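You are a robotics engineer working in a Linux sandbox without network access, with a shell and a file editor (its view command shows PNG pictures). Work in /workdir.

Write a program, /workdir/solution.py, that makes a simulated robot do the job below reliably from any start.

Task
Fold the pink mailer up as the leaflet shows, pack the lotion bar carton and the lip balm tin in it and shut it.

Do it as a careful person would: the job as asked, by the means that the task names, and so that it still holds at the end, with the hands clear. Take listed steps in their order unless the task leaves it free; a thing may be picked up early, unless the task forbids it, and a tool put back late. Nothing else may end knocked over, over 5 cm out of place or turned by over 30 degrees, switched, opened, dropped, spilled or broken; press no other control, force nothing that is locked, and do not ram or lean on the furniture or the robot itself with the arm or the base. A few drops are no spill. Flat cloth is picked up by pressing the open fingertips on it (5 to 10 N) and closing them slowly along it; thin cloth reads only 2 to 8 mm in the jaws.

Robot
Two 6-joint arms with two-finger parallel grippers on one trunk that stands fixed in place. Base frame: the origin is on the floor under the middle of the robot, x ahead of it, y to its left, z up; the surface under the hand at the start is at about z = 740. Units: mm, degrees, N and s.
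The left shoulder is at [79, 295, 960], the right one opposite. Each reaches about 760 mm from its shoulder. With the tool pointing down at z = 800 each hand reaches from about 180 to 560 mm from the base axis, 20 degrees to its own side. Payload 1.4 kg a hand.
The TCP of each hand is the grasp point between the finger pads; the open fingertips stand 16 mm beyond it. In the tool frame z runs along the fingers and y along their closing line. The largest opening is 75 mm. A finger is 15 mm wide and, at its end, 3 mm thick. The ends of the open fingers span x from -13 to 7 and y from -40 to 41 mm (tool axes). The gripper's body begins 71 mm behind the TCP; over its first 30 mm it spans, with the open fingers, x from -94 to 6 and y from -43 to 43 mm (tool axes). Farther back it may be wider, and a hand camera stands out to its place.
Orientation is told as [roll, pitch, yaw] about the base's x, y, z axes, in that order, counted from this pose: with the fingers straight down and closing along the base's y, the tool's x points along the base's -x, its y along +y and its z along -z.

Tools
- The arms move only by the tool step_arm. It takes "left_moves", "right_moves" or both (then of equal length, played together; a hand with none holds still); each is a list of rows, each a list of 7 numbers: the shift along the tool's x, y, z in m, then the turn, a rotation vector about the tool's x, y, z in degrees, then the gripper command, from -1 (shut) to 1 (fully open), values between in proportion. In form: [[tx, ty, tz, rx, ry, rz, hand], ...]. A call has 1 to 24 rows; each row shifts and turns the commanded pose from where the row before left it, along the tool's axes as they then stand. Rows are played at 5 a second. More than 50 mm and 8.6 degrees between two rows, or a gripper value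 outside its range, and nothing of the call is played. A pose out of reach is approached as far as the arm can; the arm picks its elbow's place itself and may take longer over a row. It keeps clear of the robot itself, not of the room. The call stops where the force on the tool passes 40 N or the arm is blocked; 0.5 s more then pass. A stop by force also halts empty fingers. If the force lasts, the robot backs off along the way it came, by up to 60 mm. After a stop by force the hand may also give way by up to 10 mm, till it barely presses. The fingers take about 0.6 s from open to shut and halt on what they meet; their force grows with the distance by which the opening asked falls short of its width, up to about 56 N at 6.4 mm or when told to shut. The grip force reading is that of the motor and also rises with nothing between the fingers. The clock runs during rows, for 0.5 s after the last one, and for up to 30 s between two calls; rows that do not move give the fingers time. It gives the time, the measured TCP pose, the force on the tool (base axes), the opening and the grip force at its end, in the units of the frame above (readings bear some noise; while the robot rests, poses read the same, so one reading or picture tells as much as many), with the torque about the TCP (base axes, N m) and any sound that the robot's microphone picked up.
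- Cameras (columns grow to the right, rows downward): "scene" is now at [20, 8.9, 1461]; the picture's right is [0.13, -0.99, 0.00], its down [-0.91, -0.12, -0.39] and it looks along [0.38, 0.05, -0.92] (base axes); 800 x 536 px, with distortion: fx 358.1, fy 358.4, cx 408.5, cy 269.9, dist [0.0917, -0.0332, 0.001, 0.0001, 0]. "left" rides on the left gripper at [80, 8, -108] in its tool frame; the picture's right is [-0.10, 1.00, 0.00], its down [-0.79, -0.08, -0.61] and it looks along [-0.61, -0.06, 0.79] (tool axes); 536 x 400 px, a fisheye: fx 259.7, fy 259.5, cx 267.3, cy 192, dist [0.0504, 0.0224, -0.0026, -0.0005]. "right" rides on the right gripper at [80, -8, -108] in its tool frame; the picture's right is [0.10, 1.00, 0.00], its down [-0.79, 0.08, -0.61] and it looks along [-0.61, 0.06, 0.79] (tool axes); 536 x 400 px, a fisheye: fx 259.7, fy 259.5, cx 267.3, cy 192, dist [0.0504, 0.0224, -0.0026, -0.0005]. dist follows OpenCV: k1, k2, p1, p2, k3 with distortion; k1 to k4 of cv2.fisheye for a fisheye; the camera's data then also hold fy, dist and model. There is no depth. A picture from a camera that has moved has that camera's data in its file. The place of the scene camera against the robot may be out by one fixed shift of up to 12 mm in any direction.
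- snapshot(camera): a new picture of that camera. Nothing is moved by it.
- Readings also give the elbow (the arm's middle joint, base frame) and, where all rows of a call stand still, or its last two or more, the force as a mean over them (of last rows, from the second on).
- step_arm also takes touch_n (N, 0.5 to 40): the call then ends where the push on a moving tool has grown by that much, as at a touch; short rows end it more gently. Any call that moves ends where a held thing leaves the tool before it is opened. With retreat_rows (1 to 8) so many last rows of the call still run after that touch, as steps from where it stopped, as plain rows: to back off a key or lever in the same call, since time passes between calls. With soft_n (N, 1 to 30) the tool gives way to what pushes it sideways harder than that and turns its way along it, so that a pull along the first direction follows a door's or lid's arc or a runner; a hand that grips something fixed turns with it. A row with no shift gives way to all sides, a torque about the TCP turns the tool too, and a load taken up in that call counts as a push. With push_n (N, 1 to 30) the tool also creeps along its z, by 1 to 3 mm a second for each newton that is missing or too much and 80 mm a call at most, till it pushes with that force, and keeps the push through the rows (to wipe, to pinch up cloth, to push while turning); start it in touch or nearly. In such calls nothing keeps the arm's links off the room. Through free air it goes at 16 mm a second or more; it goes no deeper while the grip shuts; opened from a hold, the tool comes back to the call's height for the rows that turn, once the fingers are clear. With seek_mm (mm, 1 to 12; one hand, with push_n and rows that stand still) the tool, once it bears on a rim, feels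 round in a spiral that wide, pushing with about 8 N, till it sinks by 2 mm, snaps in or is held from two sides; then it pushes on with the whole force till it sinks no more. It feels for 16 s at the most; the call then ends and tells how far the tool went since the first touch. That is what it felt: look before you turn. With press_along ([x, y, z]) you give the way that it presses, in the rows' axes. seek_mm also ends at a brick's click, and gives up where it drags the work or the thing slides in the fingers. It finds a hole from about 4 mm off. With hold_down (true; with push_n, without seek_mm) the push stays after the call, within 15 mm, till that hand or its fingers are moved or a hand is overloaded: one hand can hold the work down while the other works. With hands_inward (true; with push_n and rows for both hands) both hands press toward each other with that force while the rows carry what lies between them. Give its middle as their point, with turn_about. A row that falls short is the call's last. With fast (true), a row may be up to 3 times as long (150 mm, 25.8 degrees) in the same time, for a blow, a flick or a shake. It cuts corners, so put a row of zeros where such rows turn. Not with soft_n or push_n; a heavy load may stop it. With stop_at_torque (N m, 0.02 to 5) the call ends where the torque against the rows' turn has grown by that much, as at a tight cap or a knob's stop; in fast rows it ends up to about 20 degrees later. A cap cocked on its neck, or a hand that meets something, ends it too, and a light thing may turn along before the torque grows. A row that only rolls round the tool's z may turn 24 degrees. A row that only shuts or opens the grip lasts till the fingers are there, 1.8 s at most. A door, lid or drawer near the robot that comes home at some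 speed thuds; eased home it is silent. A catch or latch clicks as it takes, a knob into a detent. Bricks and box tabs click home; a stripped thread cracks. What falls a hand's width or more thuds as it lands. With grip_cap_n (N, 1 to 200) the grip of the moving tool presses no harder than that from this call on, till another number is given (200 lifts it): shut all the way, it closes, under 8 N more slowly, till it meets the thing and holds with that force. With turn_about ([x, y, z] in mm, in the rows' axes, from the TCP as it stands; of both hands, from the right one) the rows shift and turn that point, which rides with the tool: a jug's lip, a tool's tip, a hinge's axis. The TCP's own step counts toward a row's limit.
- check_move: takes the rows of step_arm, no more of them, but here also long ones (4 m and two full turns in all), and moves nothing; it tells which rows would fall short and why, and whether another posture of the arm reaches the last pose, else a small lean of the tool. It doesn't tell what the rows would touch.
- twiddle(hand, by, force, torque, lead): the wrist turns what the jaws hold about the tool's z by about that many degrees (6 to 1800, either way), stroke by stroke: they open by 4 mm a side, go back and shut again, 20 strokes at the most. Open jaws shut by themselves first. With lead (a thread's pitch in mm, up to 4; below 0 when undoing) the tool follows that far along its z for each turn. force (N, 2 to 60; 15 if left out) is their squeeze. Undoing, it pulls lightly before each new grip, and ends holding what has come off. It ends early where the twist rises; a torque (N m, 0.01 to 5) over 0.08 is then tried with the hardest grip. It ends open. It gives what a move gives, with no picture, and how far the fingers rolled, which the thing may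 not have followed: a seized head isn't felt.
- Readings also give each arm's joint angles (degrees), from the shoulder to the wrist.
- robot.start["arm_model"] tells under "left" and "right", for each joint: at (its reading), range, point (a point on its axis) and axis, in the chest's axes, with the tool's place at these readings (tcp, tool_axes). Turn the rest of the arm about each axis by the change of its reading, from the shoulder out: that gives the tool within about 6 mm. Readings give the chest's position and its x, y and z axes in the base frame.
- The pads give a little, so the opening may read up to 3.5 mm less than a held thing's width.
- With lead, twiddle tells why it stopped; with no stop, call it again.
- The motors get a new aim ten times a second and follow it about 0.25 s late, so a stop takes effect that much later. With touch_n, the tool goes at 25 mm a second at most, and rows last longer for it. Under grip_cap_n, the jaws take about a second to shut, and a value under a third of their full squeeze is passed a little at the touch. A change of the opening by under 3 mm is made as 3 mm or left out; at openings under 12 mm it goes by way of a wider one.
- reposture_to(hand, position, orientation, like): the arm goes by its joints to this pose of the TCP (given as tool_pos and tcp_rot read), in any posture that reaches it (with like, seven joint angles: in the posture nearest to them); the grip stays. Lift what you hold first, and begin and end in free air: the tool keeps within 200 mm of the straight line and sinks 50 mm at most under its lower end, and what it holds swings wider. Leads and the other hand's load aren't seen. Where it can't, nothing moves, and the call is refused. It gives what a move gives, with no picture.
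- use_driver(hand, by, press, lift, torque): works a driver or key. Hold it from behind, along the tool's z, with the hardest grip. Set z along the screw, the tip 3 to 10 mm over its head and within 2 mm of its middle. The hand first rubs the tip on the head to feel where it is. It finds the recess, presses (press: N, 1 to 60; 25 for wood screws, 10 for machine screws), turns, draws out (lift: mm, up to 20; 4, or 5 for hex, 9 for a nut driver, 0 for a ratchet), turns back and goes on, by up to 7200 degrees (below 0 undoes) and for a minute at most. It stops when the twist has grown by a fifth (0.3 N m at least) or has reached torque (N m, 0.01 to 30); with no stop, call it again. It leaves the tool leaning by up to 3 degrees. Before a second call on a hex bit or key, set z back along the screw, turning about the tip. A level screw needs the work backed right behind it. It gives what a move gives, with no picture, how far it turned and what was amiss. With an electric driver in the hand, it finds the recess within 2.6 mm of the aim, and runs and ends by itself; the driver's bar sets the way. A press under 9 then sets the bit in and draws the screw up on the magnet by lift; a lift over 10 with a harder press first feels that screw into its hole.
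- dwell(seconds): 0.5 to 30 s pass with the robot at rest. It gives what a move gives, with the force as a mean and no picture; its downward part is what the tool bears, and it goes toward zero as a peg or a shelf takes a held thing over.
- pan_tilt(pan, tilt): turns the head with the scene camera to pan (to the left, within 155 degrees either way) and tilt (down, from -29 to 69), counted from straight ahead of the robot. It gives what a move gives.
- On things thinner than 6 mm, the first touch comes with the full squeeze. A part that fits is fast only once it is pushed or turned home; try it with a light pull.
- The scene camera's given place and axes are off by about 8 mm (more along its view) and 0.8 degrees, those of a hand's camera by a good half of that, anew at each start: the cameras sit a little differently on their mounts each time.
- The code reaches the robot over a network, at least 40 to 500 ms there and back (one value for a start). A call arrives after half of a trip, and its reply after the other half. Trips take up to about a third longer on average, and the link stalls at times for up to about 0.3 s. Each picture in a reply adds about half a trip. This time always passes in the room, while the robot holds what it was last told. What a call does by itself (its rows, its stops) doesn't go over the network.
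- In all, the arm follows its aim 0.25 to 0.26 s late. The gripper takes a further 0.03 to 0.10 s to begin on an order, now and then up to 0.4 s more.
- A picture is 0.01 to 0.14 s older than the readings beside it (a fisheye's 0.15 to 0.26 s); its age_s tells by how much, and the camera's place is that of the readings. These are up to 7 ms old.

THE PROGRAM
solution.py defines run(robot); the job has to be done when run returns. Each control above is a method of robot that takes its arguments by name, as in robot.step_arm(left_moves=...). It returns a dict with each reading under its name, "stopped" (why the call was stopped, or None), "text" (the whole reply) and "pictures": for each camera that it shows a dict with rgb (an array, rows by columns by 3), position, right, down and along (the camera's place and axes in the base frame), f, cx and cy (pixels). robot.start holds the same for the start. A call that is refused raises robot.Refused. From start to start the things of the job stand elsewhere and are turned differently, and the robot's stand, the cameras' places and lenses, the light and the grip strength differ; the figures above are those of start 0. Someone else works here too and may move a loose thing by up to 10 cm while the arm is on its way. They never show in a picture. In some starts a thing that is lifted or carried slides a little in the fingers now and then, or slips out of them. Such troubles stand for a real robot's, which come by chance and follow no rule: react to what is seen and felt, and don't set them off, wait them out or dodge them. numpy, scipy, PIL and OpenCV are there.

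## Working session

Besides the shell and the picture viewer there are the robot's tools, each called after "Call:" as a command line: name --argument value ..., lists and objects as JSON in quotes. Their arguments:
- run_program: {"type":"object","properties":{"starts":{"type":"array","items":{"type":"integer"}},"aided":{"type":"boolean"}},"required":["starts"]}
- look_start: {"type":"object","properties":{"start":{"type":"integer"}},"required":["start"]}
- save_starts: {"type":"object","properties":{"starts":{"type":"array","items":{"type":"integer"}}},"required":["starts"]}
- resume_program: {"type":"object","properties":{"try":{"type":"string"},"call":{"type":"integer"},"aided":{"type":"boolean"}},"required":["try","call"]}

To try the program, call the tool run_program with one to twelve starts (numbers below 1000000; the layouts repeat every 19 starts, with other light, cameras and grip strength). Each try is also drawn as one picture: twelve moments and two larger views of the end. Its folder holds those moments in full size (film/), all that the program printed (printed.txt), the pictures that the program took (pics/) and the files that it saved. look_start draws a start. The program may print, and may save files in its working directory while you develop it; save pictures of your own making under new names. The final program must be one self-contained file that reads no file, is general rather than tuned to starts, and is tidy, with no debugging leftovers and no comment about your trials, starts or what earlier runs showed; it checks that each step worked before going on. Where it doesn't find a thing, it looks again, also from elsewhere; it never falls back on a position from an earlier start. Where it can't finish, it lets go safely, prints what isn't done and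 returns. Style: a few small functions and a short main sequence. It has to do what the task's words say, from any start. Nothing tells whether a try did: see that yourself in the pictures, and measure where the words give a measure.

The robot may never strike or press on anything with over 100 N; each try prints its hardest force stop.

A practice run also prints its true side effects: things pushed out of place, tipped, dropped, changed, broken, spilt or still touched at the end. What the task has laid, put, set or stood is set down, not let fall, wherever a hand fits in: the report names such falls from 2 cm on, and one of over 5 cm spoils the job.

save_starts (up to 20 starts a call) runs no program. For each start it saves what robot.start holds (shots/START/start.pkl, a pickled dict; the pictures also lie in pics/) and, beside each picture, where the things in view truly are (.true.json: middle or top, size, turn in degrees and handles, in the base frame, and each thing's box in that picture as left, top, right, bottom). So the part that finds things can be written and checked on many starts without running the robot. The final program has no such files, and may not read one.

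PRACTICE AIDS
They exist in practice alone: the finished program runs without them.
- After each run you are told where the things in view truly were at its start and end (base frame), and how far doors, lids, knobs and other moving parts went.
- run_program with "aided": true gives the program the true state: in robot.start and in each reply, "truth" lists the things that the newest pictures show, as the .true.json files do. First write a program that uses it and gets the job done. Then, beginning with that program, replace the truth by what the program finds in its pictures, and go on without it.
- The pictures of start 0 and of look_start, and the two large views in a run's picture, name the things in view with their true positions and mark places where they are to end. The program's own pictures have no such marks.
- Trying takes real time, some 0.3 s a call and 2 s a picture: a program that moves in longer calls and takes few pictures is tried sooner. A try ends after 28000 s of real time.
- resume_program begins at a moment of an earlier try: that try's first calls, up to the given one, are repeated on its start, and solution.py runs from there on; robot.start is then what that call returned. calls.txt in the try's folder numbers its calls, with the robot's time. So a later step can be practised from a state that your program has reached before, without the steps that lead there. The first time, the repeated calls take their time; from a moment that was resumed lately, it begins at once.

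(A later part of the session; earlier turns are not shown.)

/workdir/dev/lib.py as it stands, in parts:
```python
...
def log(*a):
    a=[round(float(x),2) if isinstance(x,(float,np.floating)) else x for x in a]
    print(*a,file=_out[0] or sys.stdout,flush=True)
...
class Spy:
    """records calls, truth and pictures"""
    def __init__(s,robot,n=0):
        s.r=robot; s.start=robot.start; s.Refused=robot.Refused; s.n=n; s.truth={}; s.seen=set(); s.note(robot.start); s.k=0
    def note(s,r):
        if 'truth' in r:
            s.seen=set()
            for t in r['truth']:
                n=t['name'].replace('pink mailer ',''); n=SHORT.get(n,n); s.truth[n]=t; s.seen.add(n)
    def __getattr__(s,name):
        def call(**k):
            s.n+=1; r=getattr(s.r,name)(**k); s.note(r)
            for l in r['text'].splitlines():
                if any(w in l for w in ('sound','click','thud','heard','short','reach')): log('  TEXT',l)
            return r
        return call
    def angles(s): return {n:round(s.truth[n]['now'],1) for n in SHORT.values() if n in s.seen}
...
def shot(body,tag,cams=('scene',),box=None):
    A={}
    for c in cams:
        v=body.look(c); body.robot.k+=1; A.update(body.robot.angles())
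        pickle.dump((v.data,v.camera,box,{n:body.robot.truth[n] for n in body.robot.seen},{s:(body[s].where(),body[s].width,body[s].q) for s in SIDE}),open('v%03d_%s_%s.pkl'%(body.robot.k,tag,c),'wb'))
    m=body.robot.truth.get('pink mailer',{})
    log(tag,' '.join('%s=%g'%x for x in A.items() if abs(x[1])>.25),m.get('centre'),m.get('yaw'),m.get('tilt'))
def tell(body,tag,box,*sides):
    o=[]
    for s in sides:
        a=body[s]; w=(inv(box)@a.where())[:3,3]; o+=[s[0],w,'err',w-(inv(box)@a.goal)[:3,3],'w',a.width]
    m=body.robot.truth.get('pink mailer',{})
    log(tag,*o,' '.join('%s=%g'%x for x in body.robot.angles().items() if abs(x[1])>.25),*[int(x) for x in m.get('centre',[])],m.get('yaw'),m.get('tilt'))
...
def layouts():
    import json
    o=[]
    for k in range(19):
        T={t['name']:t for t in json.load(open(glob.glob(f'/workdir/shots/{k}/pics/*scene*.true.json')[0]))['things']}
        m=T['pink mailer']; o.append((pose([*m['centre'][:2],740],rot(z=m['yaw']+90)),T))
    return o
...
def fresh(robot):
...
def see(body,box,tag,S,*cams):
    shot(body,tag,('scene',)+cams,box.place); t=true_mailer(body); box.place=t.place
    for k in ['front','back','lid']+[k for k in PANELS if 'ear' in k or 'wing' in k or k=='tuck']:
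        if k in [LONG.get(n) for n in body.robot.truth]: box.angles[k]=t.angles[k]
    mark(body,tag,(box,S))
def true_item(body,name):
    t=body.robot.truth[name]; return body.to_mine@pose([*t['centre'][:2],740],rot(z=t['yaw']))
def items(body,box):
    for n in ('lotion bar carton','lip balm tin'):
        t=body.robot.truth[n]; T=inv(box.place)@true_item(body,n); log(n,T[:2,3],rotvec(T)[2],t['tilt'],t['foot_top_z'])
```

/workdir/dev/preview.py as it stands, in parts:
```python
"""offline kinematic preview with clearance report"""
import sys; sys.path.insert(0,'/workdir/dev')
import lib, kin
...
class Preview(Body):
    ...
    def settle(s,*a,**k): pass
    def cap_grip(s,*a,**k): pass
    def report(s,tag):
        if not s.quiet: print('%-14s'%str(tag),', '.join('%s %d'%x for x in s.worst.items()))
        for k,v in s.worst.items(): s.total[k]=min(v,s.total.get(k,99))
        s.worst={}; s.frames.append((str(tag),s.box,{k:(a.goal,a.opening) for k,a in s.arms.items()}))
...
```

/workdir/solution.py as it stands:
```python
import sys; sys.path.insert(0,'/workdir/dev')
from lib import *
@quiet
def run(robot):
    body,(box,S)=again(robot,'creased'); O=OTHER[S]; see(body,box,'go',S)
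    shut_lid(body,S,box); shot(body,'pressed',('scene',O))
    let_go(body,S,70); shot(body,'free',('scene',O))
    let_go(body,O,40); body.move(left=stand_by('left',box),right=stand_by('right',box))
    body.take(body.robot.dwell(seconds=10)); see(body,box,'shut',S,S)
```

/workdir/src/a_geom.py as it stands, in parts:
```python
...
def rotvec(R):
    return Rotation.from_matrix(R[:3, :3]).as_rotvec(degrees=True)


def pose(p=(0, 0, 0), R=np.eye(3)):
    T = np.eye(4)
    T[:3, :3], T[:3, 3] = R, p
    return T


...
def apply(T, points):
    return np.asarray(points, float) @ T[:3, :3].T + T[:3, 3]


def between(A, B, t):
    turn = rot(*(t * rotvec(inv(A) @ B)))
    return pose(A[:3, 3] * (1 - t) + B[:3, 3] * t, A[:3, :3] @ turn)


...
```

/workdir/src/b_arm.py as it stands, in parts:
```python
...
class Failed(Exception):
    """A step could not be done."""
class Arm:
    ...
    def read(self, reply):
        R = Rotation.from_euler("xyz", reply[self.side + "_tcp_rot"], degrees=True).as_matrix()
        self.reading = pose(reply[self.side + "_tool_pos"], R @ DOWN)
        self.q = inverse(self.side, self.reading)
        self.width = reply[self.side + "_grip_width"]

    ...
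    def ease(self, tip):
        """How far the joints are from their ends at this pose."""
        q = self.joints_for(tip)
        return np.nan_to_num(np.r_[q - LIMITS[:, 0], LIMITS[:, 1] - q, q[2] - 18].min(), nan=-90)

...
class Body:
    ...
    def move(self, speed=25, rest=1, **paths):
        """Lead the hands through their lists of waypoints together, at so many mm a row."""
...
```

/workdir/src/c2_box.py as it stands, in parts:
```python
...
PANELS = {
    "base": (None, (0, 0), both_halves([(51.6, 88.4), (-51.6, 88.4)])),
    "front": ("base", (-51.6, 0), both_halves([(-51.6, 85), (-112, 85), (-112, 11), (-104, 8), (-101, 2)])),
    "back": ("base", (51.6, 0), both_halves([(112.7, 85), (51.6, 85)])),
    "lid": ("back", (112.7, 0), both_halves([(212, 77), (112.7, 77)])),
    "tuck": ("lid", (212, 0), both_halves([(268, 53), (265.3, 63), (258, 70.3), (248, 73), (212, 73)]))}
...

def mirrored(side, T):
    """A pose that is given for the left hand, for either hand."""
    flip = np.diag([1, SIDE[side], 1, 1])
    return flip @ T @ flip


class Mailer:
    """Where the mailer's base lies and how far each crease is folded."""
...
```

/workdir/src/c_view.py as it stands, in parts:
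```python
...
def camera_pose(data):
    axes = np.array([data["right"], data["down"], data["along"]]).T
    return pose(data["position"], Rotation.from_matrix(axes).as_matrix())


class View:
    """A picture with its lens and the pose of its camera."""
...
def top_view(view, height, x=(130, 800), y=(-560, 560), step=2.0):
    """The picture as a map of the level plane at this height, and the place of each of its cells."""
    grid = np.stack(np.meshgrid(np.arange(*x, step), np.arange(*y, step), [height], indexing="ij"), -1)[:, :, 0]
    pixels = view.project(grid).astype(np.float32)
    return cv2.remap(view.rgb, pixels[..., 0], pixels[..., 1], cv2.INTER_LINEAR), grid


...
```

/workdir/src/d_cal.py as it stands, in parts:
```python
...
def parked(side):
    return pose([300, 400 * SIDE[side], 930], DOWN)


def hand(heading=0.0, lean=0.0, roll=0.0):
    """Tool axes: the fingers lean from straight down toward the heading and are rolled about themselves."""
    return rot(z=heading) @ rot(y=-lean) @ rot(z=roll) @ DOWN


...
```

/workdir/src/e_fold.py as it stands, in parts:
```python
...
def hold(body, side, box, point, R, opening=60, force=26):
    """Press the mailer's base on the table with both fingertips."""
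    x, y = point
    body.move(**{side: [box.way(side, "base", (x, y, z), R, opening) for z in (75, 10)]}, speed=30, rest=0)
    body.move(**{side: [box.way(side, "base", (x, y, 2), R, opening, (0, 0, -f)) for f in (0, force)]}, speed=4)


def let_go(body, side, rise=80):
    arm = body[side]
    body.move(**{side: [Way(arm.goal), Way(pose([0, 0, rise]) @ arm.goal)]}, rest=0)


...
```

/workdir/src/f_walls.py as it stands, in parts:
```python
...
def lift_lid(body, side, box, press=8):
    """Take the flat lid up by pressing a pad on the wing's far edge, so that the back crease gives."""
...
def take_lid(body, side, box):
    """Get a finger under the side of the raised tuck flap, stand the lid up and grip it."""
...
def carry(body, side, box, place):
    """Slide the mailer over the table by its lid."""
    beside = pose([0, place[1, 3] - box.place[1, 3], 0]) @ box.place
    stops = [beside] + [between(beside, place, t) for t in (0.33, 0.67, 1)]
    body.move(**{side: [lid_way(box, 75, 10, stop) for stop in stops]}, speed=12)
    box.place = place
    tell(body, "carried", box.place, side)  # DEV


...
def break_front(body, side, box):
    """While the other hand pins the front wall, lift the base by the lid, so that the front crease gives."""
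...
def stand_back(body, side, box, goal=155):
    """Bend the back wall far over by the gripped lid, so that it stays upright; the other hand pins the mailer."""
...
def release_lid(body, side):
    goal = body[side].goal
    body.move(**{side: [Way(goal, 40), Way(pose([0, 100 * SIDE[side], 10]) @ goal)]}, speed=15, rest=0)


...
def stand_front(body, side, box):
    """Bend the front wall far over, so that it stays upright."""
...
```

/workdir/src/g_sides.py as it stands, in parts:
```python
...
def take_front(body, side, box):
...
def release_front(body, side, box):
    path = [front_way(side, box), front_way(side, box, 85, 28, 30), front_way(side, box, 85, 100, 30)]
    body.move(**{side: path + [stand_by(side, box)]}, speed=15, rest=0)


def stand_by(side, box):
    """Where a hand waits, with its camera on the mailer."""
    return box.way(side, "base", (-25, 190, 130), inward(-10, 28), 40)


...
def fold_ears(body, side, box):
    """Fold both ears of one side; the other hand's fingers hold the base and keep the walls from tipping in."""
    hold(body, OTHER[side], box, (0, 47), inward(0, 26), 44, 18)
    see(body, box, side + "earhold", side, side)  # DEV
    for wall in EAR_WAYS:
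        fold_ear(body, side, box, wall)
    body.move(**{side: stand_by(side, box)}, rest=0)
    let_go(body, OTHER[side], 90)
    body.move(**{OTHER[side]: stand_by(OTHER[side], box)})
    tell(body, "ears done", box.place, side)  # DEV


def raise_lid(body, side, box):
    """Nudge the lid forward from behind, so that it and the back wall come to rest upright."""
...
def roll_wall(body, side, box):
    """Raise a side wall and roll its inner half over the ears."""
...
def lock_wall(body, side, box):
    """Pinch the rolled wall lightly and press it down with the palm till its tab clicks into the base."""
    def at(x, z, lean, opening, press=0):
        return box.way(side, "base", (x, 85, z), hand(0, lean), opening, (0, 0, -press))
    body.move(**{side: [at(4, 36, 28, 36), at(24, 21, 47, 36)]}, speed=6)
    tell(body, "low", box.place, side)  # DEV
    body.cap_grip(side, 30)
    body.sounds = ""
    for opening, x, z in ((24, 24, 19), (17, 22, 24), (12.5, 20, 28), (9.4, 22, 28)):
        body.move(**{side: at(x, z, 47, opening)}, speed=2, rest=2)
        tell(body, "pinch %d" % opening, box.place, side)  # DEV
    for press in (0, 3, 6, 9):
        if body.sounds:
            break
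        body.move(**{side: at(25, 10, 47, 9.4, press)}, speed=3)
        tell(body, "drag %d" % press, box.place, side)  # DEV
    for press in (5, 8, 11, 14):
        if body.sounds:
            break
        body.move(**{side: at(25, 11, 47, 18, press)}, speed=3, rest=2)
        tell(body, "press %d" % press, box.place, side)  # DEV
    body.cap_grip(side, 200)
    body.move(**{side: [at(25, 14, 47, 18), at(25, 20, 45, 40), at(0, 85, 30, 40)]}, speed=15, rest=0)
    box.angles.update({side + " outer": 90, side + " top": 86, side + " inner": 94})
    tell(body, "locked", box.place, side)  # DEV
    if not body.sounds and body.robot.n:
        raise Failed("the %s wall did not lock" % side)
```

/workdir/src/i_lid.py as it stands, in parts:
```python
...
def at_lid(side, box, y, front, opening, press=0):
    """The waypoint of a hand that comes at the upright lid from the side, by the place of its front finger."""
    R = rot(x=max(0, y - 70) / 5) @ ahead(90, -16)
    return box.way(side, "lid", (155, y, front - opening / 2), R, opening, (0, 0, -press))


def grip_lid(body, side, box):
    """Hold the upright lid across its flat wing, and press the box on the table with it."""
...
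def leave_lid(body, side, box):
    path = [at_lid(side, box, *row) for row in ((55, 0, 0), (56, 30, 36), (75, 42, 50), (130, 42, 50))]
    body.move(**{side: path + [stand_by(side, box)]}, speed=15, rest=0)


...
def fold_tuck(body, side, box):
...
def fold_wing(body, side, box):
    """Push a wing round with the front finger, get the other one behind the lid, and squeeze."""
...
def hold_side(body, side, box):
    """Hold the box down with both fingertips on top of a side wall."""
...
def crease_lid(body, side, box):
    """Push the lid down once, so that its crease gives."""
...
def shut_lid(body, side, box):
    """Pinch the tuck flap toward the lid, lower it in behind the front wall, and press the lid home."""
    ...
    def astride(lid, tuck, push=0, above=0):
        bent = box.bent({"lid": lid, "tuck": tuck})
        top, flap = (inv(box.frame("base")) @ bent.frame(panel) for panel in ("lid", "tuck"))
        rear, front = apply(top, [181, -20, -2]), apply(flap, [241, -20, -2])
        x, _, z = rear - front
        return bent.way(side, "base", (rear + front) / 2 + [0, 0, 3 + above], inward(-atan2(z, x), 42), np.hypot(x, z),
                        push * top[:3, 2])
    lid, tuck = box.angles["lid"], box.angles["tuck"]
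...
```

View /tmp/a.png

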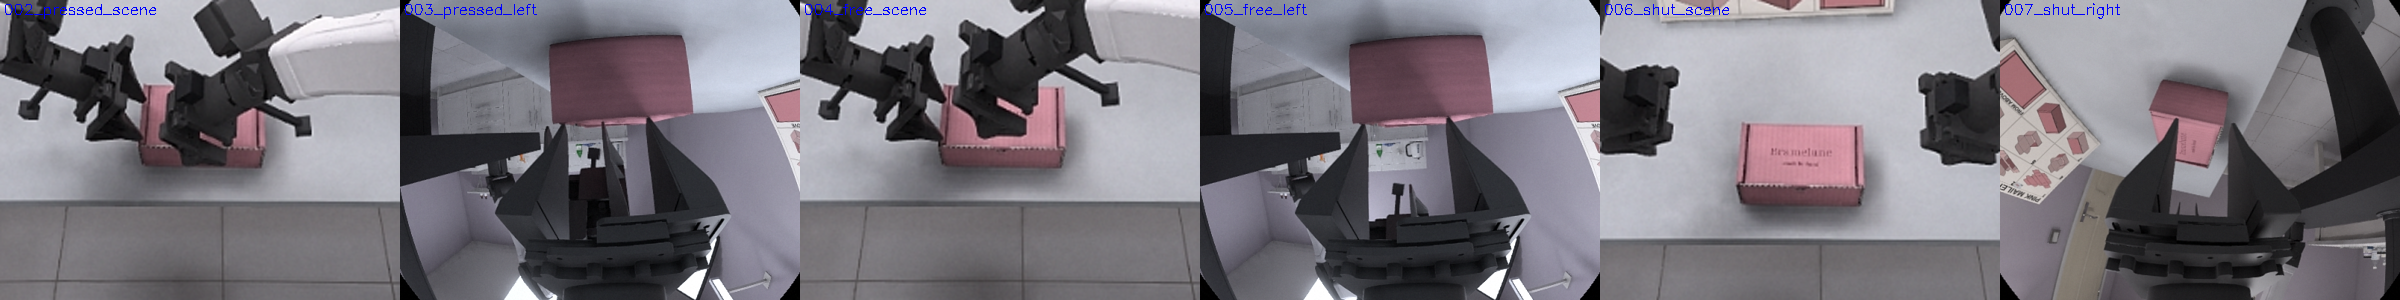

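```bash
cd /workdir; python3 - <<'E'
s=open('src/i_lid.py').read()
s=s.replace("push * top[:3, 2])","push * top[:3, 2] - max(0, tuck - 76) / 13 * top[:3, 0])")
open('src/i_lid.py','w').write(s)
E
cat > /tmp/t6.py <<'E'
import sys; sys.path.insert(0,'/workdir/dev')
from lib import *
o=[]
for k,(M,T) in enumerate(layouts()):
    d=pickle.load(open(f'/workdir/shots/{k}/start.pkl','rb'))['pictures']['scene']; v=View(d,camera_pose(d))
    im,g=top_view(v,740,x=(130,800),y=(-600,600),step=3.0); im=np.ascontiguousarray(im[::-1,::-1].astype(np.uint8))
    for n,(_,_,ol) in PANELS.items():
        if any(w in n for w in ('lid','tuck','wing','back')): continue
        P=np.array(ol)+[440,0]; cv2.polylines(im,[np.int32(np.c_[(600-P[:,1])/3,(800-P[:,0])/3])],True,(0,0,255),1)
    cv2.putText(im,str(k),(3,14),0,.5,(255,255,0),1); o.append(im)
o.append(o[0]*0)
cv2.imwrite('/tmp/a.png',np.vstack([np.hstack(o[i:i+4]) for i in range(0,20,4)])[...,::-1])
E
python3 /tmp/t6.py
```

```text
(no output)
```

View /tmp/a.png

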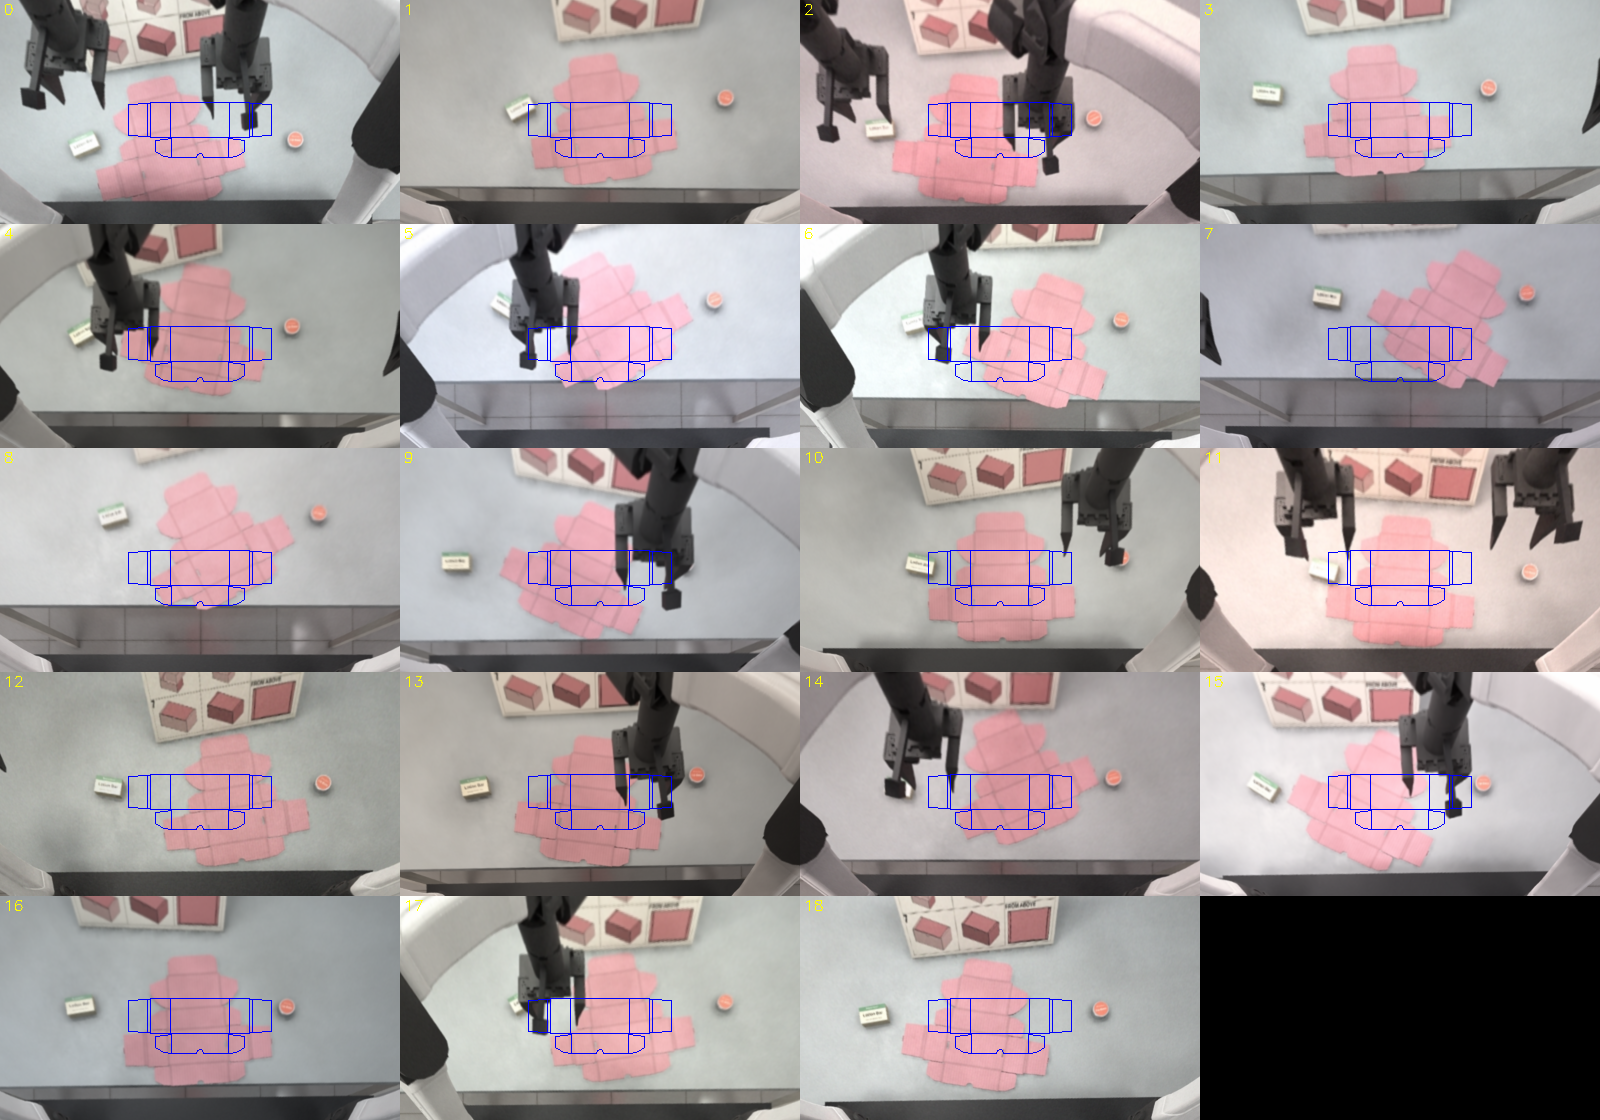

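```bash
cd /workdir; cat /tmp/t2.py | head -30; python3 - <<'E'
import sys; sys.path.insert(0,'/workdir/dev')
from lib import *
for k,(M,T) in enumerate(layouts()):
    for n in T:
        if 'leaf' in n: print(k,{a:b for a,b in T[n].items() if a!='box' and a!='name'})
E
grep -l fresh runs/05[3-9]*/solution.py runs/06*/solution.py; cat runs/066_start7/solution.py; cat runs/053_start7/solution.py runs/056_start7/solution.py
```

```text
import sys; sys.path.insert(0,'/workdir/dev')
from preview import *
b=Preview(); b.sounds=''; box=b.box=Mailer(pose([440,0,TABLE])); S,O='left','right'
box.grip = mirrored(S, pose([184, 50, 0], ahead(90, -38))); b.move(left=lid_way(box,75,10)); b.worst={}
stand_back(b,S,box); break_front(b,S,box); release_lid(b,S); b.report('free'); stand_front(b,O,box)
import sys; sys.path.insert(0,'/workdir/dev')
from lib import *
@quiet
def run(robot):
    body,(box,S)=again(robot,'pinned'); O=OTHER[S]; shot(body,'go'); let_go(body,O,30)
    stand_back(body,S,box); see(body,box,'back',S)
    break_front(body,S,box); release_lid(body,S); see(body,box,'broken',S,S,O)
    stand_front(body,O,box); let_go(body,S); body.move(**{s:stand_by(s,box) for s in SIDE}); see(body,box,'front',S,S,O)
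    for s in (S,O): fold_ears(body,s,box); see(body,box,s+'ears',S,S,O)
    for s in (S,O):
        o=OTHER[s]; take_front(body,o,box); see(body,box,s+'held',s,s)
        if s==S: raise_lid(body,s,box); body.move(**{s:stand_by(s,box)}); see(body,box,'lidup',s,s)
        assert body.robot.truth['B']['now']>78
        roll_wall(body,s,box); see(body,box,s+'rolled',s,s,o)
        lock_wall(body,s,box)
        body.move(**{s:stand_by(s,box)}); release_front(body,o,box); see(body,box,s+'wall',s,s,o)
import sys; sys.path.insert(0,'/workdir/dev')
from lib import *
@quiet
def run(robot):
    body,M=again(robot,'cal'); box=Mailer(M); S='left' if rotvec(M)[2]>=0 else 'right'; O=OTHER[S]
    hold(body,O,box,(-12,30),hand(-65,33),75,23); tell(body,'held',M,O)
    lift_lid(body,S,box); shot(body,'lifted',('scene',S),box.place); mark(body,'lifted',(box,S))
    if body.robot.truth['B']['now']<5: return
    take_lid(body,S,box); let_go(body,O,40); body.move(**{O:Way(parked(O))}); shot(body,'taken',('scene',),box.place)
    if body[S].width<1: return
    carry(body,S,box,pose([440,0,TABLE])); shot(body,'carried',('scene',),box.place); mark(body,'carried',(box,S))
    box.place=true_mailer(body).place; log(box.place[:3,3],rotvec(box.place))
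    break_front(body,S,box); shot(body,'broken',('scene',O),box.place); mark(body,'broken',(box,S))
    stand_front(body,O,box); shot(body,'front',('scene',),box.place); mark(body,'front',(box,S))
    stand_back(body,S,box); shot(body,'back',('scene',S),box.place); mark(body,'back',(box,S))
import sys; sys.path.insert(0,'/workdir/dev')
from lib import *
@quiet
def run(robot):
    body,(box,S)=again(robot,'lifted'); O=OTHER[S]
    take_lid(body,S,box); log(box.grip[:3,3]); let_go(body,O,40)
    body.move(**{O:Way(parked(O))}); body.move(**{S:lid_way(box,75,10,pose([435,-70,TABLE],rot(z=-12)))},speed=12); box.place=pose([435,-70,TABLE],rot(z=-12))
    carry(body,S,box,pose([440,0,TABLE])); shot(body,'carried',('scene',),box.place)
    box.place=true_mailer(body).place; log(box.place[:3,3],rotvec(box.place))
    hold(body,O,box,(-72,30),inward(-20,25),0,23); shot(body,'pinned'); box.place=true_mailer(body).place; mark(body,'pinned',(box,S))
    break_front(body,S,box); shot(body,'broken',('scene',O),box.place); mark(body,'broken',(box,S))
    stand_back(body,S,box); release_lid(body,S); let_go(body,O); shot(body,'back',('scene',S,O),box.place); mark(body,'back',(box,S))
    box.place=true_mailer(body).place
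    stand_front(body,O,box); shot(body,'front',('scene',),box.place); mark(body,'front',(box,S))
```

```bash
cd /workdir; cat > src/h_pack.py <<'E'


# ---------------------------------------------------------------- packing

GRASP = pose([0, 0, 6], hand(0, 24))  # the fingertips against the middle of an item's underside


def with_item(place, height, opening=0):
    return Way(pose([0, 0, height]) @ place @ GRASP, opening)


def pick(body, side, item):
    """Grip the item that lies at this pose lightly by its sides; gives its pose as the hand has it."""
    arm = body[side]
    item = max((item, item @ pose(R=rot(z=180))), key=lambda T: arm.ease(with_item(T, 20).tip))
    beside = [410, 290 * SIDE[side], TABLE]
    body.move(**{side: [with_item(pose(beside), 90, 75), with_item(pose(beside, item[:3, :3]), 50, 75), with_item(item, 30, 75)]})
    body.settle(side, within=2)
    body.move(**{side: with_item(item, 0, 75)}, speed=8)
    body.settle(side, within=1.2)
    body.cap_grip(side, 9)
    body.move(**{side: with_item(item, 0)}, rest=6)
    tell(body, "gripped", item, side)  # DEV
    return item


def put(body, side, place):
    """Set the held item down at this pose."""
    opening = body[side].width + 8
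    body.move(**{side: with_item(place, 8)}, speed=10)
    body.settle(side, within=1.5)
    body.move(**{side: with_item(place, -2)}, speed=3)
    tell(body, "down", place, side)  # DEV
    body.move(**{side: with_item(place, 0, opening)}, rest=2)
    body.cap_grip(side, 200)
    body.move(**{side: with_item(place, 85, opening)}, speed=15, rest=0)


def make_room(body, side, box):
    """Set an item farther aside if it lies where the mailer will be slid and folded."""
    edge = np.concatenate([PANELS[side + " " + name][2] for name in ("front ear", "inner")])
    swept = np.concatenate([apply(between(box.place, WORK, t), np.c_[edge, 0 * edge[:, 0]]) for t in np.linspace(0, 1, 20)])
    item = place = find_item(body, side)
    room = {"left": 92, "right": 70}[side]
    if norm(swept - item[:3, 3], axis=1).min() > room:
        return
    while norm(swept - place[:3, 3], axis=1).min() < room + 20:
        place = pose([np.clip(440 - place[0, 3], -5, 5), 10 * SIDE[side], 0]) @ place
    item = pick(body, side, item)
    body.move(**{side: with_item(item, 12)}, speed=8, rest=0)
    put(body, side, pose(place[:3, 3], item[:3, :3]))
    body.move(**{side: Way(parked(side), 75)}, speed=35, rest=0)
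    tell(body, "room", place, side)  # DEV


def pack(body, side, box):
    """Put this side's item into its half of the box."""
    item = pick(body, side, find_item(body, side))
    beside = [410, 290 * SIDE[side], TABLE]
    inside = box.place @ pose([6, 28 * SIDE[side], 3])
    near = inside @ pose([-15, 150 * SIDE[side], 0])
    body.move(**{side: [with_item(place, 15) for place in (item, pose(beside, item[:3, :3]), pose(beside), near)]}, speed=15)
    body.move(**{side: [with_item(near, 75), with_item(inside, 75)]}, speed=20)
    tell(body, "over", box.place, side)  # DEV
    body.settle(side, within=2)
    put(body, side, inside)
    body.move(**{side: stand_by(side, box)})
    tell(body, "out", box.place, side)  # DEV
E
cat > src/m_main.py <<'E'


# ---------------------------------------------------------------- the job

def step_back(body, box):
    body.move(**{side: stand_by(side, box) for side in SIDE})


def clear_table(body, box):
    for side in SIDE:
        make_room(body, side, box)
    watch(body, box, "room")


def fetch(body, box):
    side = box.hand = "left" if rotvec(box.place)[2] >= 0 else "right"
    other = OTHER[side]
    hold(body, other, box, (-12, 30), hand(-65, 33), 75, 23)
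    watch(body, box, "held")
    lift_lid(body, side, box)
    watch(body, box, "lifted", side)
    if box.angles["back"] < 5:
        raise Failed("the lid did not come up")
    take_lid(body, side, box)
    let_go(body, other, 40)
    body.move(**{other: Way(parked(other))}, speed=35)
    if body[side].width < 1:
        raise Failed("the lid was not gripped")
    watch(body, box, "taken")
    carry(body, side, box, WORK)
    watch(body, box, "carried")


def long_walls(body, box):
    side, other = box.hand, OTHER[box.hand]
    stand_back(body, side, box)
    watch(body, box, "back", other)
    break_front(body, side, box)
    release_lid(body, side)
    watch(body, box, "broken", side, other)
    stand_front(body, other, box)
    let_go(body, side)
    step_back(body, box)
    watch(body, box, "front", *SIDE)


def ears(body, box):
    for side in SIDE:
        fold_ears(body, side, box)
        watch(body, box, side + "ears", *SIDE)


def side_walls(body, box):
    for side in SIDE:
        take_front(body, OTHER[side], box)
        watch(body, box, side + "held", side)
        if box.angles["back"] < 85:
            raise_lid(body, side, box)
            body.move(**{side: stand_by(side, box)})
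            watch(body, box, "lidup", side)
        if box.angles["back"] < 78:
            raise Failed("the back wall does not stand")
        roll_wall(body, side, box)
        watch(body, box, side + "rolled")
        lock_wall(body, side, box)
        body.move(**{side: stand_by(side, box)})
        release_front(body, OTHER[side], box)
        watch(body, box, side + "wall", *SIDE)


def packing(body, box):
    for side in SIDE:
        pack(body, side, box)
        watch(body, box, side + "packed", side)


def flaps(body, box):
    grip_lid(body, "left", box)
    watch(body, box, "lidheld", "right")
    fold_tuck(body, "right", box)
    fold_wing(body, "right", box)
    body.move(left=[at_lid("left", box, *row) for row in ((55, 0, 0), (55, 10, 20), (110, 10, 20), (165, 10, 20))], speed=15)
    watch(body, box, "wing")
    fold_wing(body, "left", box)
    for side in SIDE:
        leave_lid(body, side, box)
    watch(body, box, "wings", *SIDE)


def closing(body, box):
    hold_side(body, "left", box)
    crease_lid(body, "right", box)
    body.move(right=stand_by("right", box))
    watch(body, box, "creased", "right")
    shut_lid(body, "right", box)
    let_go(body, "right", 70)
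    let_go(body, "left", 40)
    step_back(body, box)
    watch(body, box, "shut", *SIDE)


STEPS = [clear_table, fetch, long_walls, ears, side_walls, packing, flaps, closing]
E
python3 - <<'E'
s=open('src/f_walls.py').read()
s=s.replace('''    beside = pose([0, place[1, 3] - box.place[1, 3], 0]) @ box.place
    stops = [beside] + [between(beside, place, t) for t in (0.33, 0.67, 1)]
''','''    stops = [between(box.place, place, t) for t in (0, 0.33, 0.67, 1)]
''')
open('src/f_walls.py','w').write(s)
s=open('src/c2_box.py').read()
s=s.replace('''def mirrored(''','''WORK = pose([425, 0, TABLE])  # where both arms reach all round the mailer


def mirrored(''')
open('src/c2_box.py','w').write(s)
s=open('src/g_sides.py').read()
s=s.replace('''    see(body, box, side + "earhold", side, side)  # DEV''','''    watch(body, box, side + "earhold", side)''')
s=s.replace('''    for press in (5, 8, 11, 14):
        if body.sounds:
            break
''','''    for press in (6, 10, 14):
        if body.sounds and press > 6:
            break
''')
open('src/g_sides.py','w').write(s)
s=open('dev/lib.py').read()
s+='''def watch(body,box,tag,*cams): see(body,box,tag,None,*cams)
ITEM={'left':'lotion bar carton','right':'lip balm tin'}
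def find_item(body,side):
    shot(body,'item'+side,('scene',)); T=true_item(body,ITEM[side]); log(ITEM[side],T[:2,3],ITEM[side] in body.robot.seen)
    return T if side=='left' else pose(T[:3,3])
'''
open('dev/lib.py','w').write(s)
s=open('dev/preview.py').read()
s+='''lib.watch=lambda body,box,tag,*a:body.report(tag)
'''
open('dev/preview.py','w').write(s)
E
cat > dev/pall.py <<'E'
"""pall.py first last layouts..."""
import sys; sys.path.insert(0,'/workdir/dev')
from preview import *
import preview
L=layouts(); a,z=int(sys.argv[1]),int(sys.argv[2])
preview.panel_dist=lambda *a:40
for k in map(int,sys.argv[3:]) if sys.argv[3:] else range(19):
    M,T=L[k]; b=Preview(); b.quiet=True; b.sounds=''; box=b.box=Mailer(M)
    lib.find_item=lambda body,side:pose([*T[ITEM[side]]['centre'][:2],740],rot(z=T[ITEM[side]]['yaw']*(side=='left')))
    out=[]
    def rep(tag,b=b):
        w={n:v for n,v in b.worst.items() if not(n=='far' and v>-600) and 'finger/table' not in n and not('hands' in n and v>40) and not ('plate' in n and v>25)}
        if w: out.append(str(tag)[:12]+': '+', '.join('%s %d'%x for x in w.items()))
        b.worst={}
    b.report=rep
    for f in STEPS[a:z]: f(b,box)
    print(k,' | '.join(out),flush=True)
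E
time python3 dev/pall.py 0 8 7; time python3 dev/pall.py 0 2
```

```text
7 gripped: far -636 | down: far -619 | in 25: far -647 | up20: far -638 | up42: far -618 | off: far -627 | under 10: far -685 | raised: far -680 | before F: l plate 24 | back ear sta: l cam/table 29 | back ear: l cam/table 29, hands 39 | front ear st: l cam/table 29, hands 39 | front ear: l cam/table 28, hands 39 | ears done: l cam/table 28, hands 39 | back ear sta: r cam/table 29 | back ear: r cam/table 29, hands 39 | front ear st: r cam/table 29, hands 39 | front ear: r cam/table 28, hands 38 | ears done: r cam/table 28, hands 38 | low: l cam/table 27 | pinch 24: l cam/table 25 | pinch 17: l cam/table 27 | drag 0: l cam/table 16 | drag 3: l cam/table 16 | drag 6: l cam/table 16 | drag 9: l cam/table 16 | press 6: l cam/table 17 | press 10: l cam/table 17 | press 14: l cam/table 17 | locked: l cam/table 18 | roll ((90, 9: hands 39 | low: r cam/table 27 | pinch 24: r cam/table 25 | pinch 17: r cam/table 27 | drag 0: r cam/table 16 | drag 3: r cam/table 16 | drag 6: r cam/table 16 | drag 9: r cam/table 16 | press 6: r cam/table 17 | press 10: r cam/table 17 | press 14: r cam/table 17 | locked: r cam/table 18 | gripped: far -636 | over: far -619 | gripped: far -629 | over: far -629 | astride: r J4 5
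0 
1 in 25: far -612 | up20: far -600 | under 10: far -665 | raised: far -659
2 under 10: far -618 | raised: far -612
3 in 25: far -640 | up20: far -627 | up42: far -601 | off: far -614 | under 20: far -677 | raised: far -674
4 in 25: far -652 | up20: far -640 | up42: far -616 | off: far -628 | under 20: far -685 | raised: far -679
5 gripped: far -612 | down: far -610 | in 25: far -647 | up20: far -638 | up42: far -618 | off: far -627 | under 10: far -686 | raised: far -681
6 in 25: far -616 | up20: far -605 | under 10: far -662 | raised: far -656
7 gripped: far -636 | down: far -619 | in 25: far -647 | up20: far -638 | up42: far -618 | off: far -627 | under 10: far -685 | raised: far -680
8 in 25: far -667 | up20: far -657 | up42: far -637 | off: far -646 | under 10: far -706 | raised: far -701
9 under 10: far -626 | raised: far -620
10 down: l J6 6 | room: l J6 6 | under 10: far -640 | raised: far -638
11 under 10: far -624 | raised: far -619
12 under 10: far -634 | raised: far -628
13 in 25: far -603 | under 10: far -656 | raised: far -650
14 in 25: far -633 | up20: far -623 | up42: far -602 | off: far -612 | under 10: far -676 | raised: far -671
15 
16 in 25: far -602 | under 10: far -658 | raised: far -654
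17 in 25: far -629 | up20: far -617 | off: far -604 | under 20: far -663 | raised: far -657
18 under 10: far -639 | raised: far -633
real	1m39.927s
user	1m29.438s
sys	0m0.252s

real	3m35.740s
user	3m25.231s
sys	0m0.233s
```

```bash
cd /workdir; sed -i 's/put(body, side, pose(place\[:3, 3\], item\[:3, :3\]))/put(body, side, pose(place[:3, 3]))/' src/h_pack.py
cat > solution.py <<'E'
import sys; sys.path.insert(0,'/workdir/dev')
from lib import *
@quiet
def run(robot):
    body,M=fresh(robot); box=Mailer(M)
    for f in STEPS: f(body,box)
E
cat > /tmp/s.sh <<'E'
#!/bin/bash
# s.sh N regex : one digest for each of the last N runs
for d in $(ls -d /workdir/runs/*|tail -$1); do echo "== $(basename $d)"; grep -E "$2|Failed|Error" $d/out.txt | grep -v '^MARK' | sed -E 's/ [A-Za-z]+=-?[01](\.[0-9])?\b//g; s/  +/ /g; s/\[ /[/g; s/([0-9])\.[0-9]*/\1/g; s/, 74[12]\]/]/' | cut -c1-170; done
E
chmod +x /tmp/s.sh
```

```text
(no output)
```

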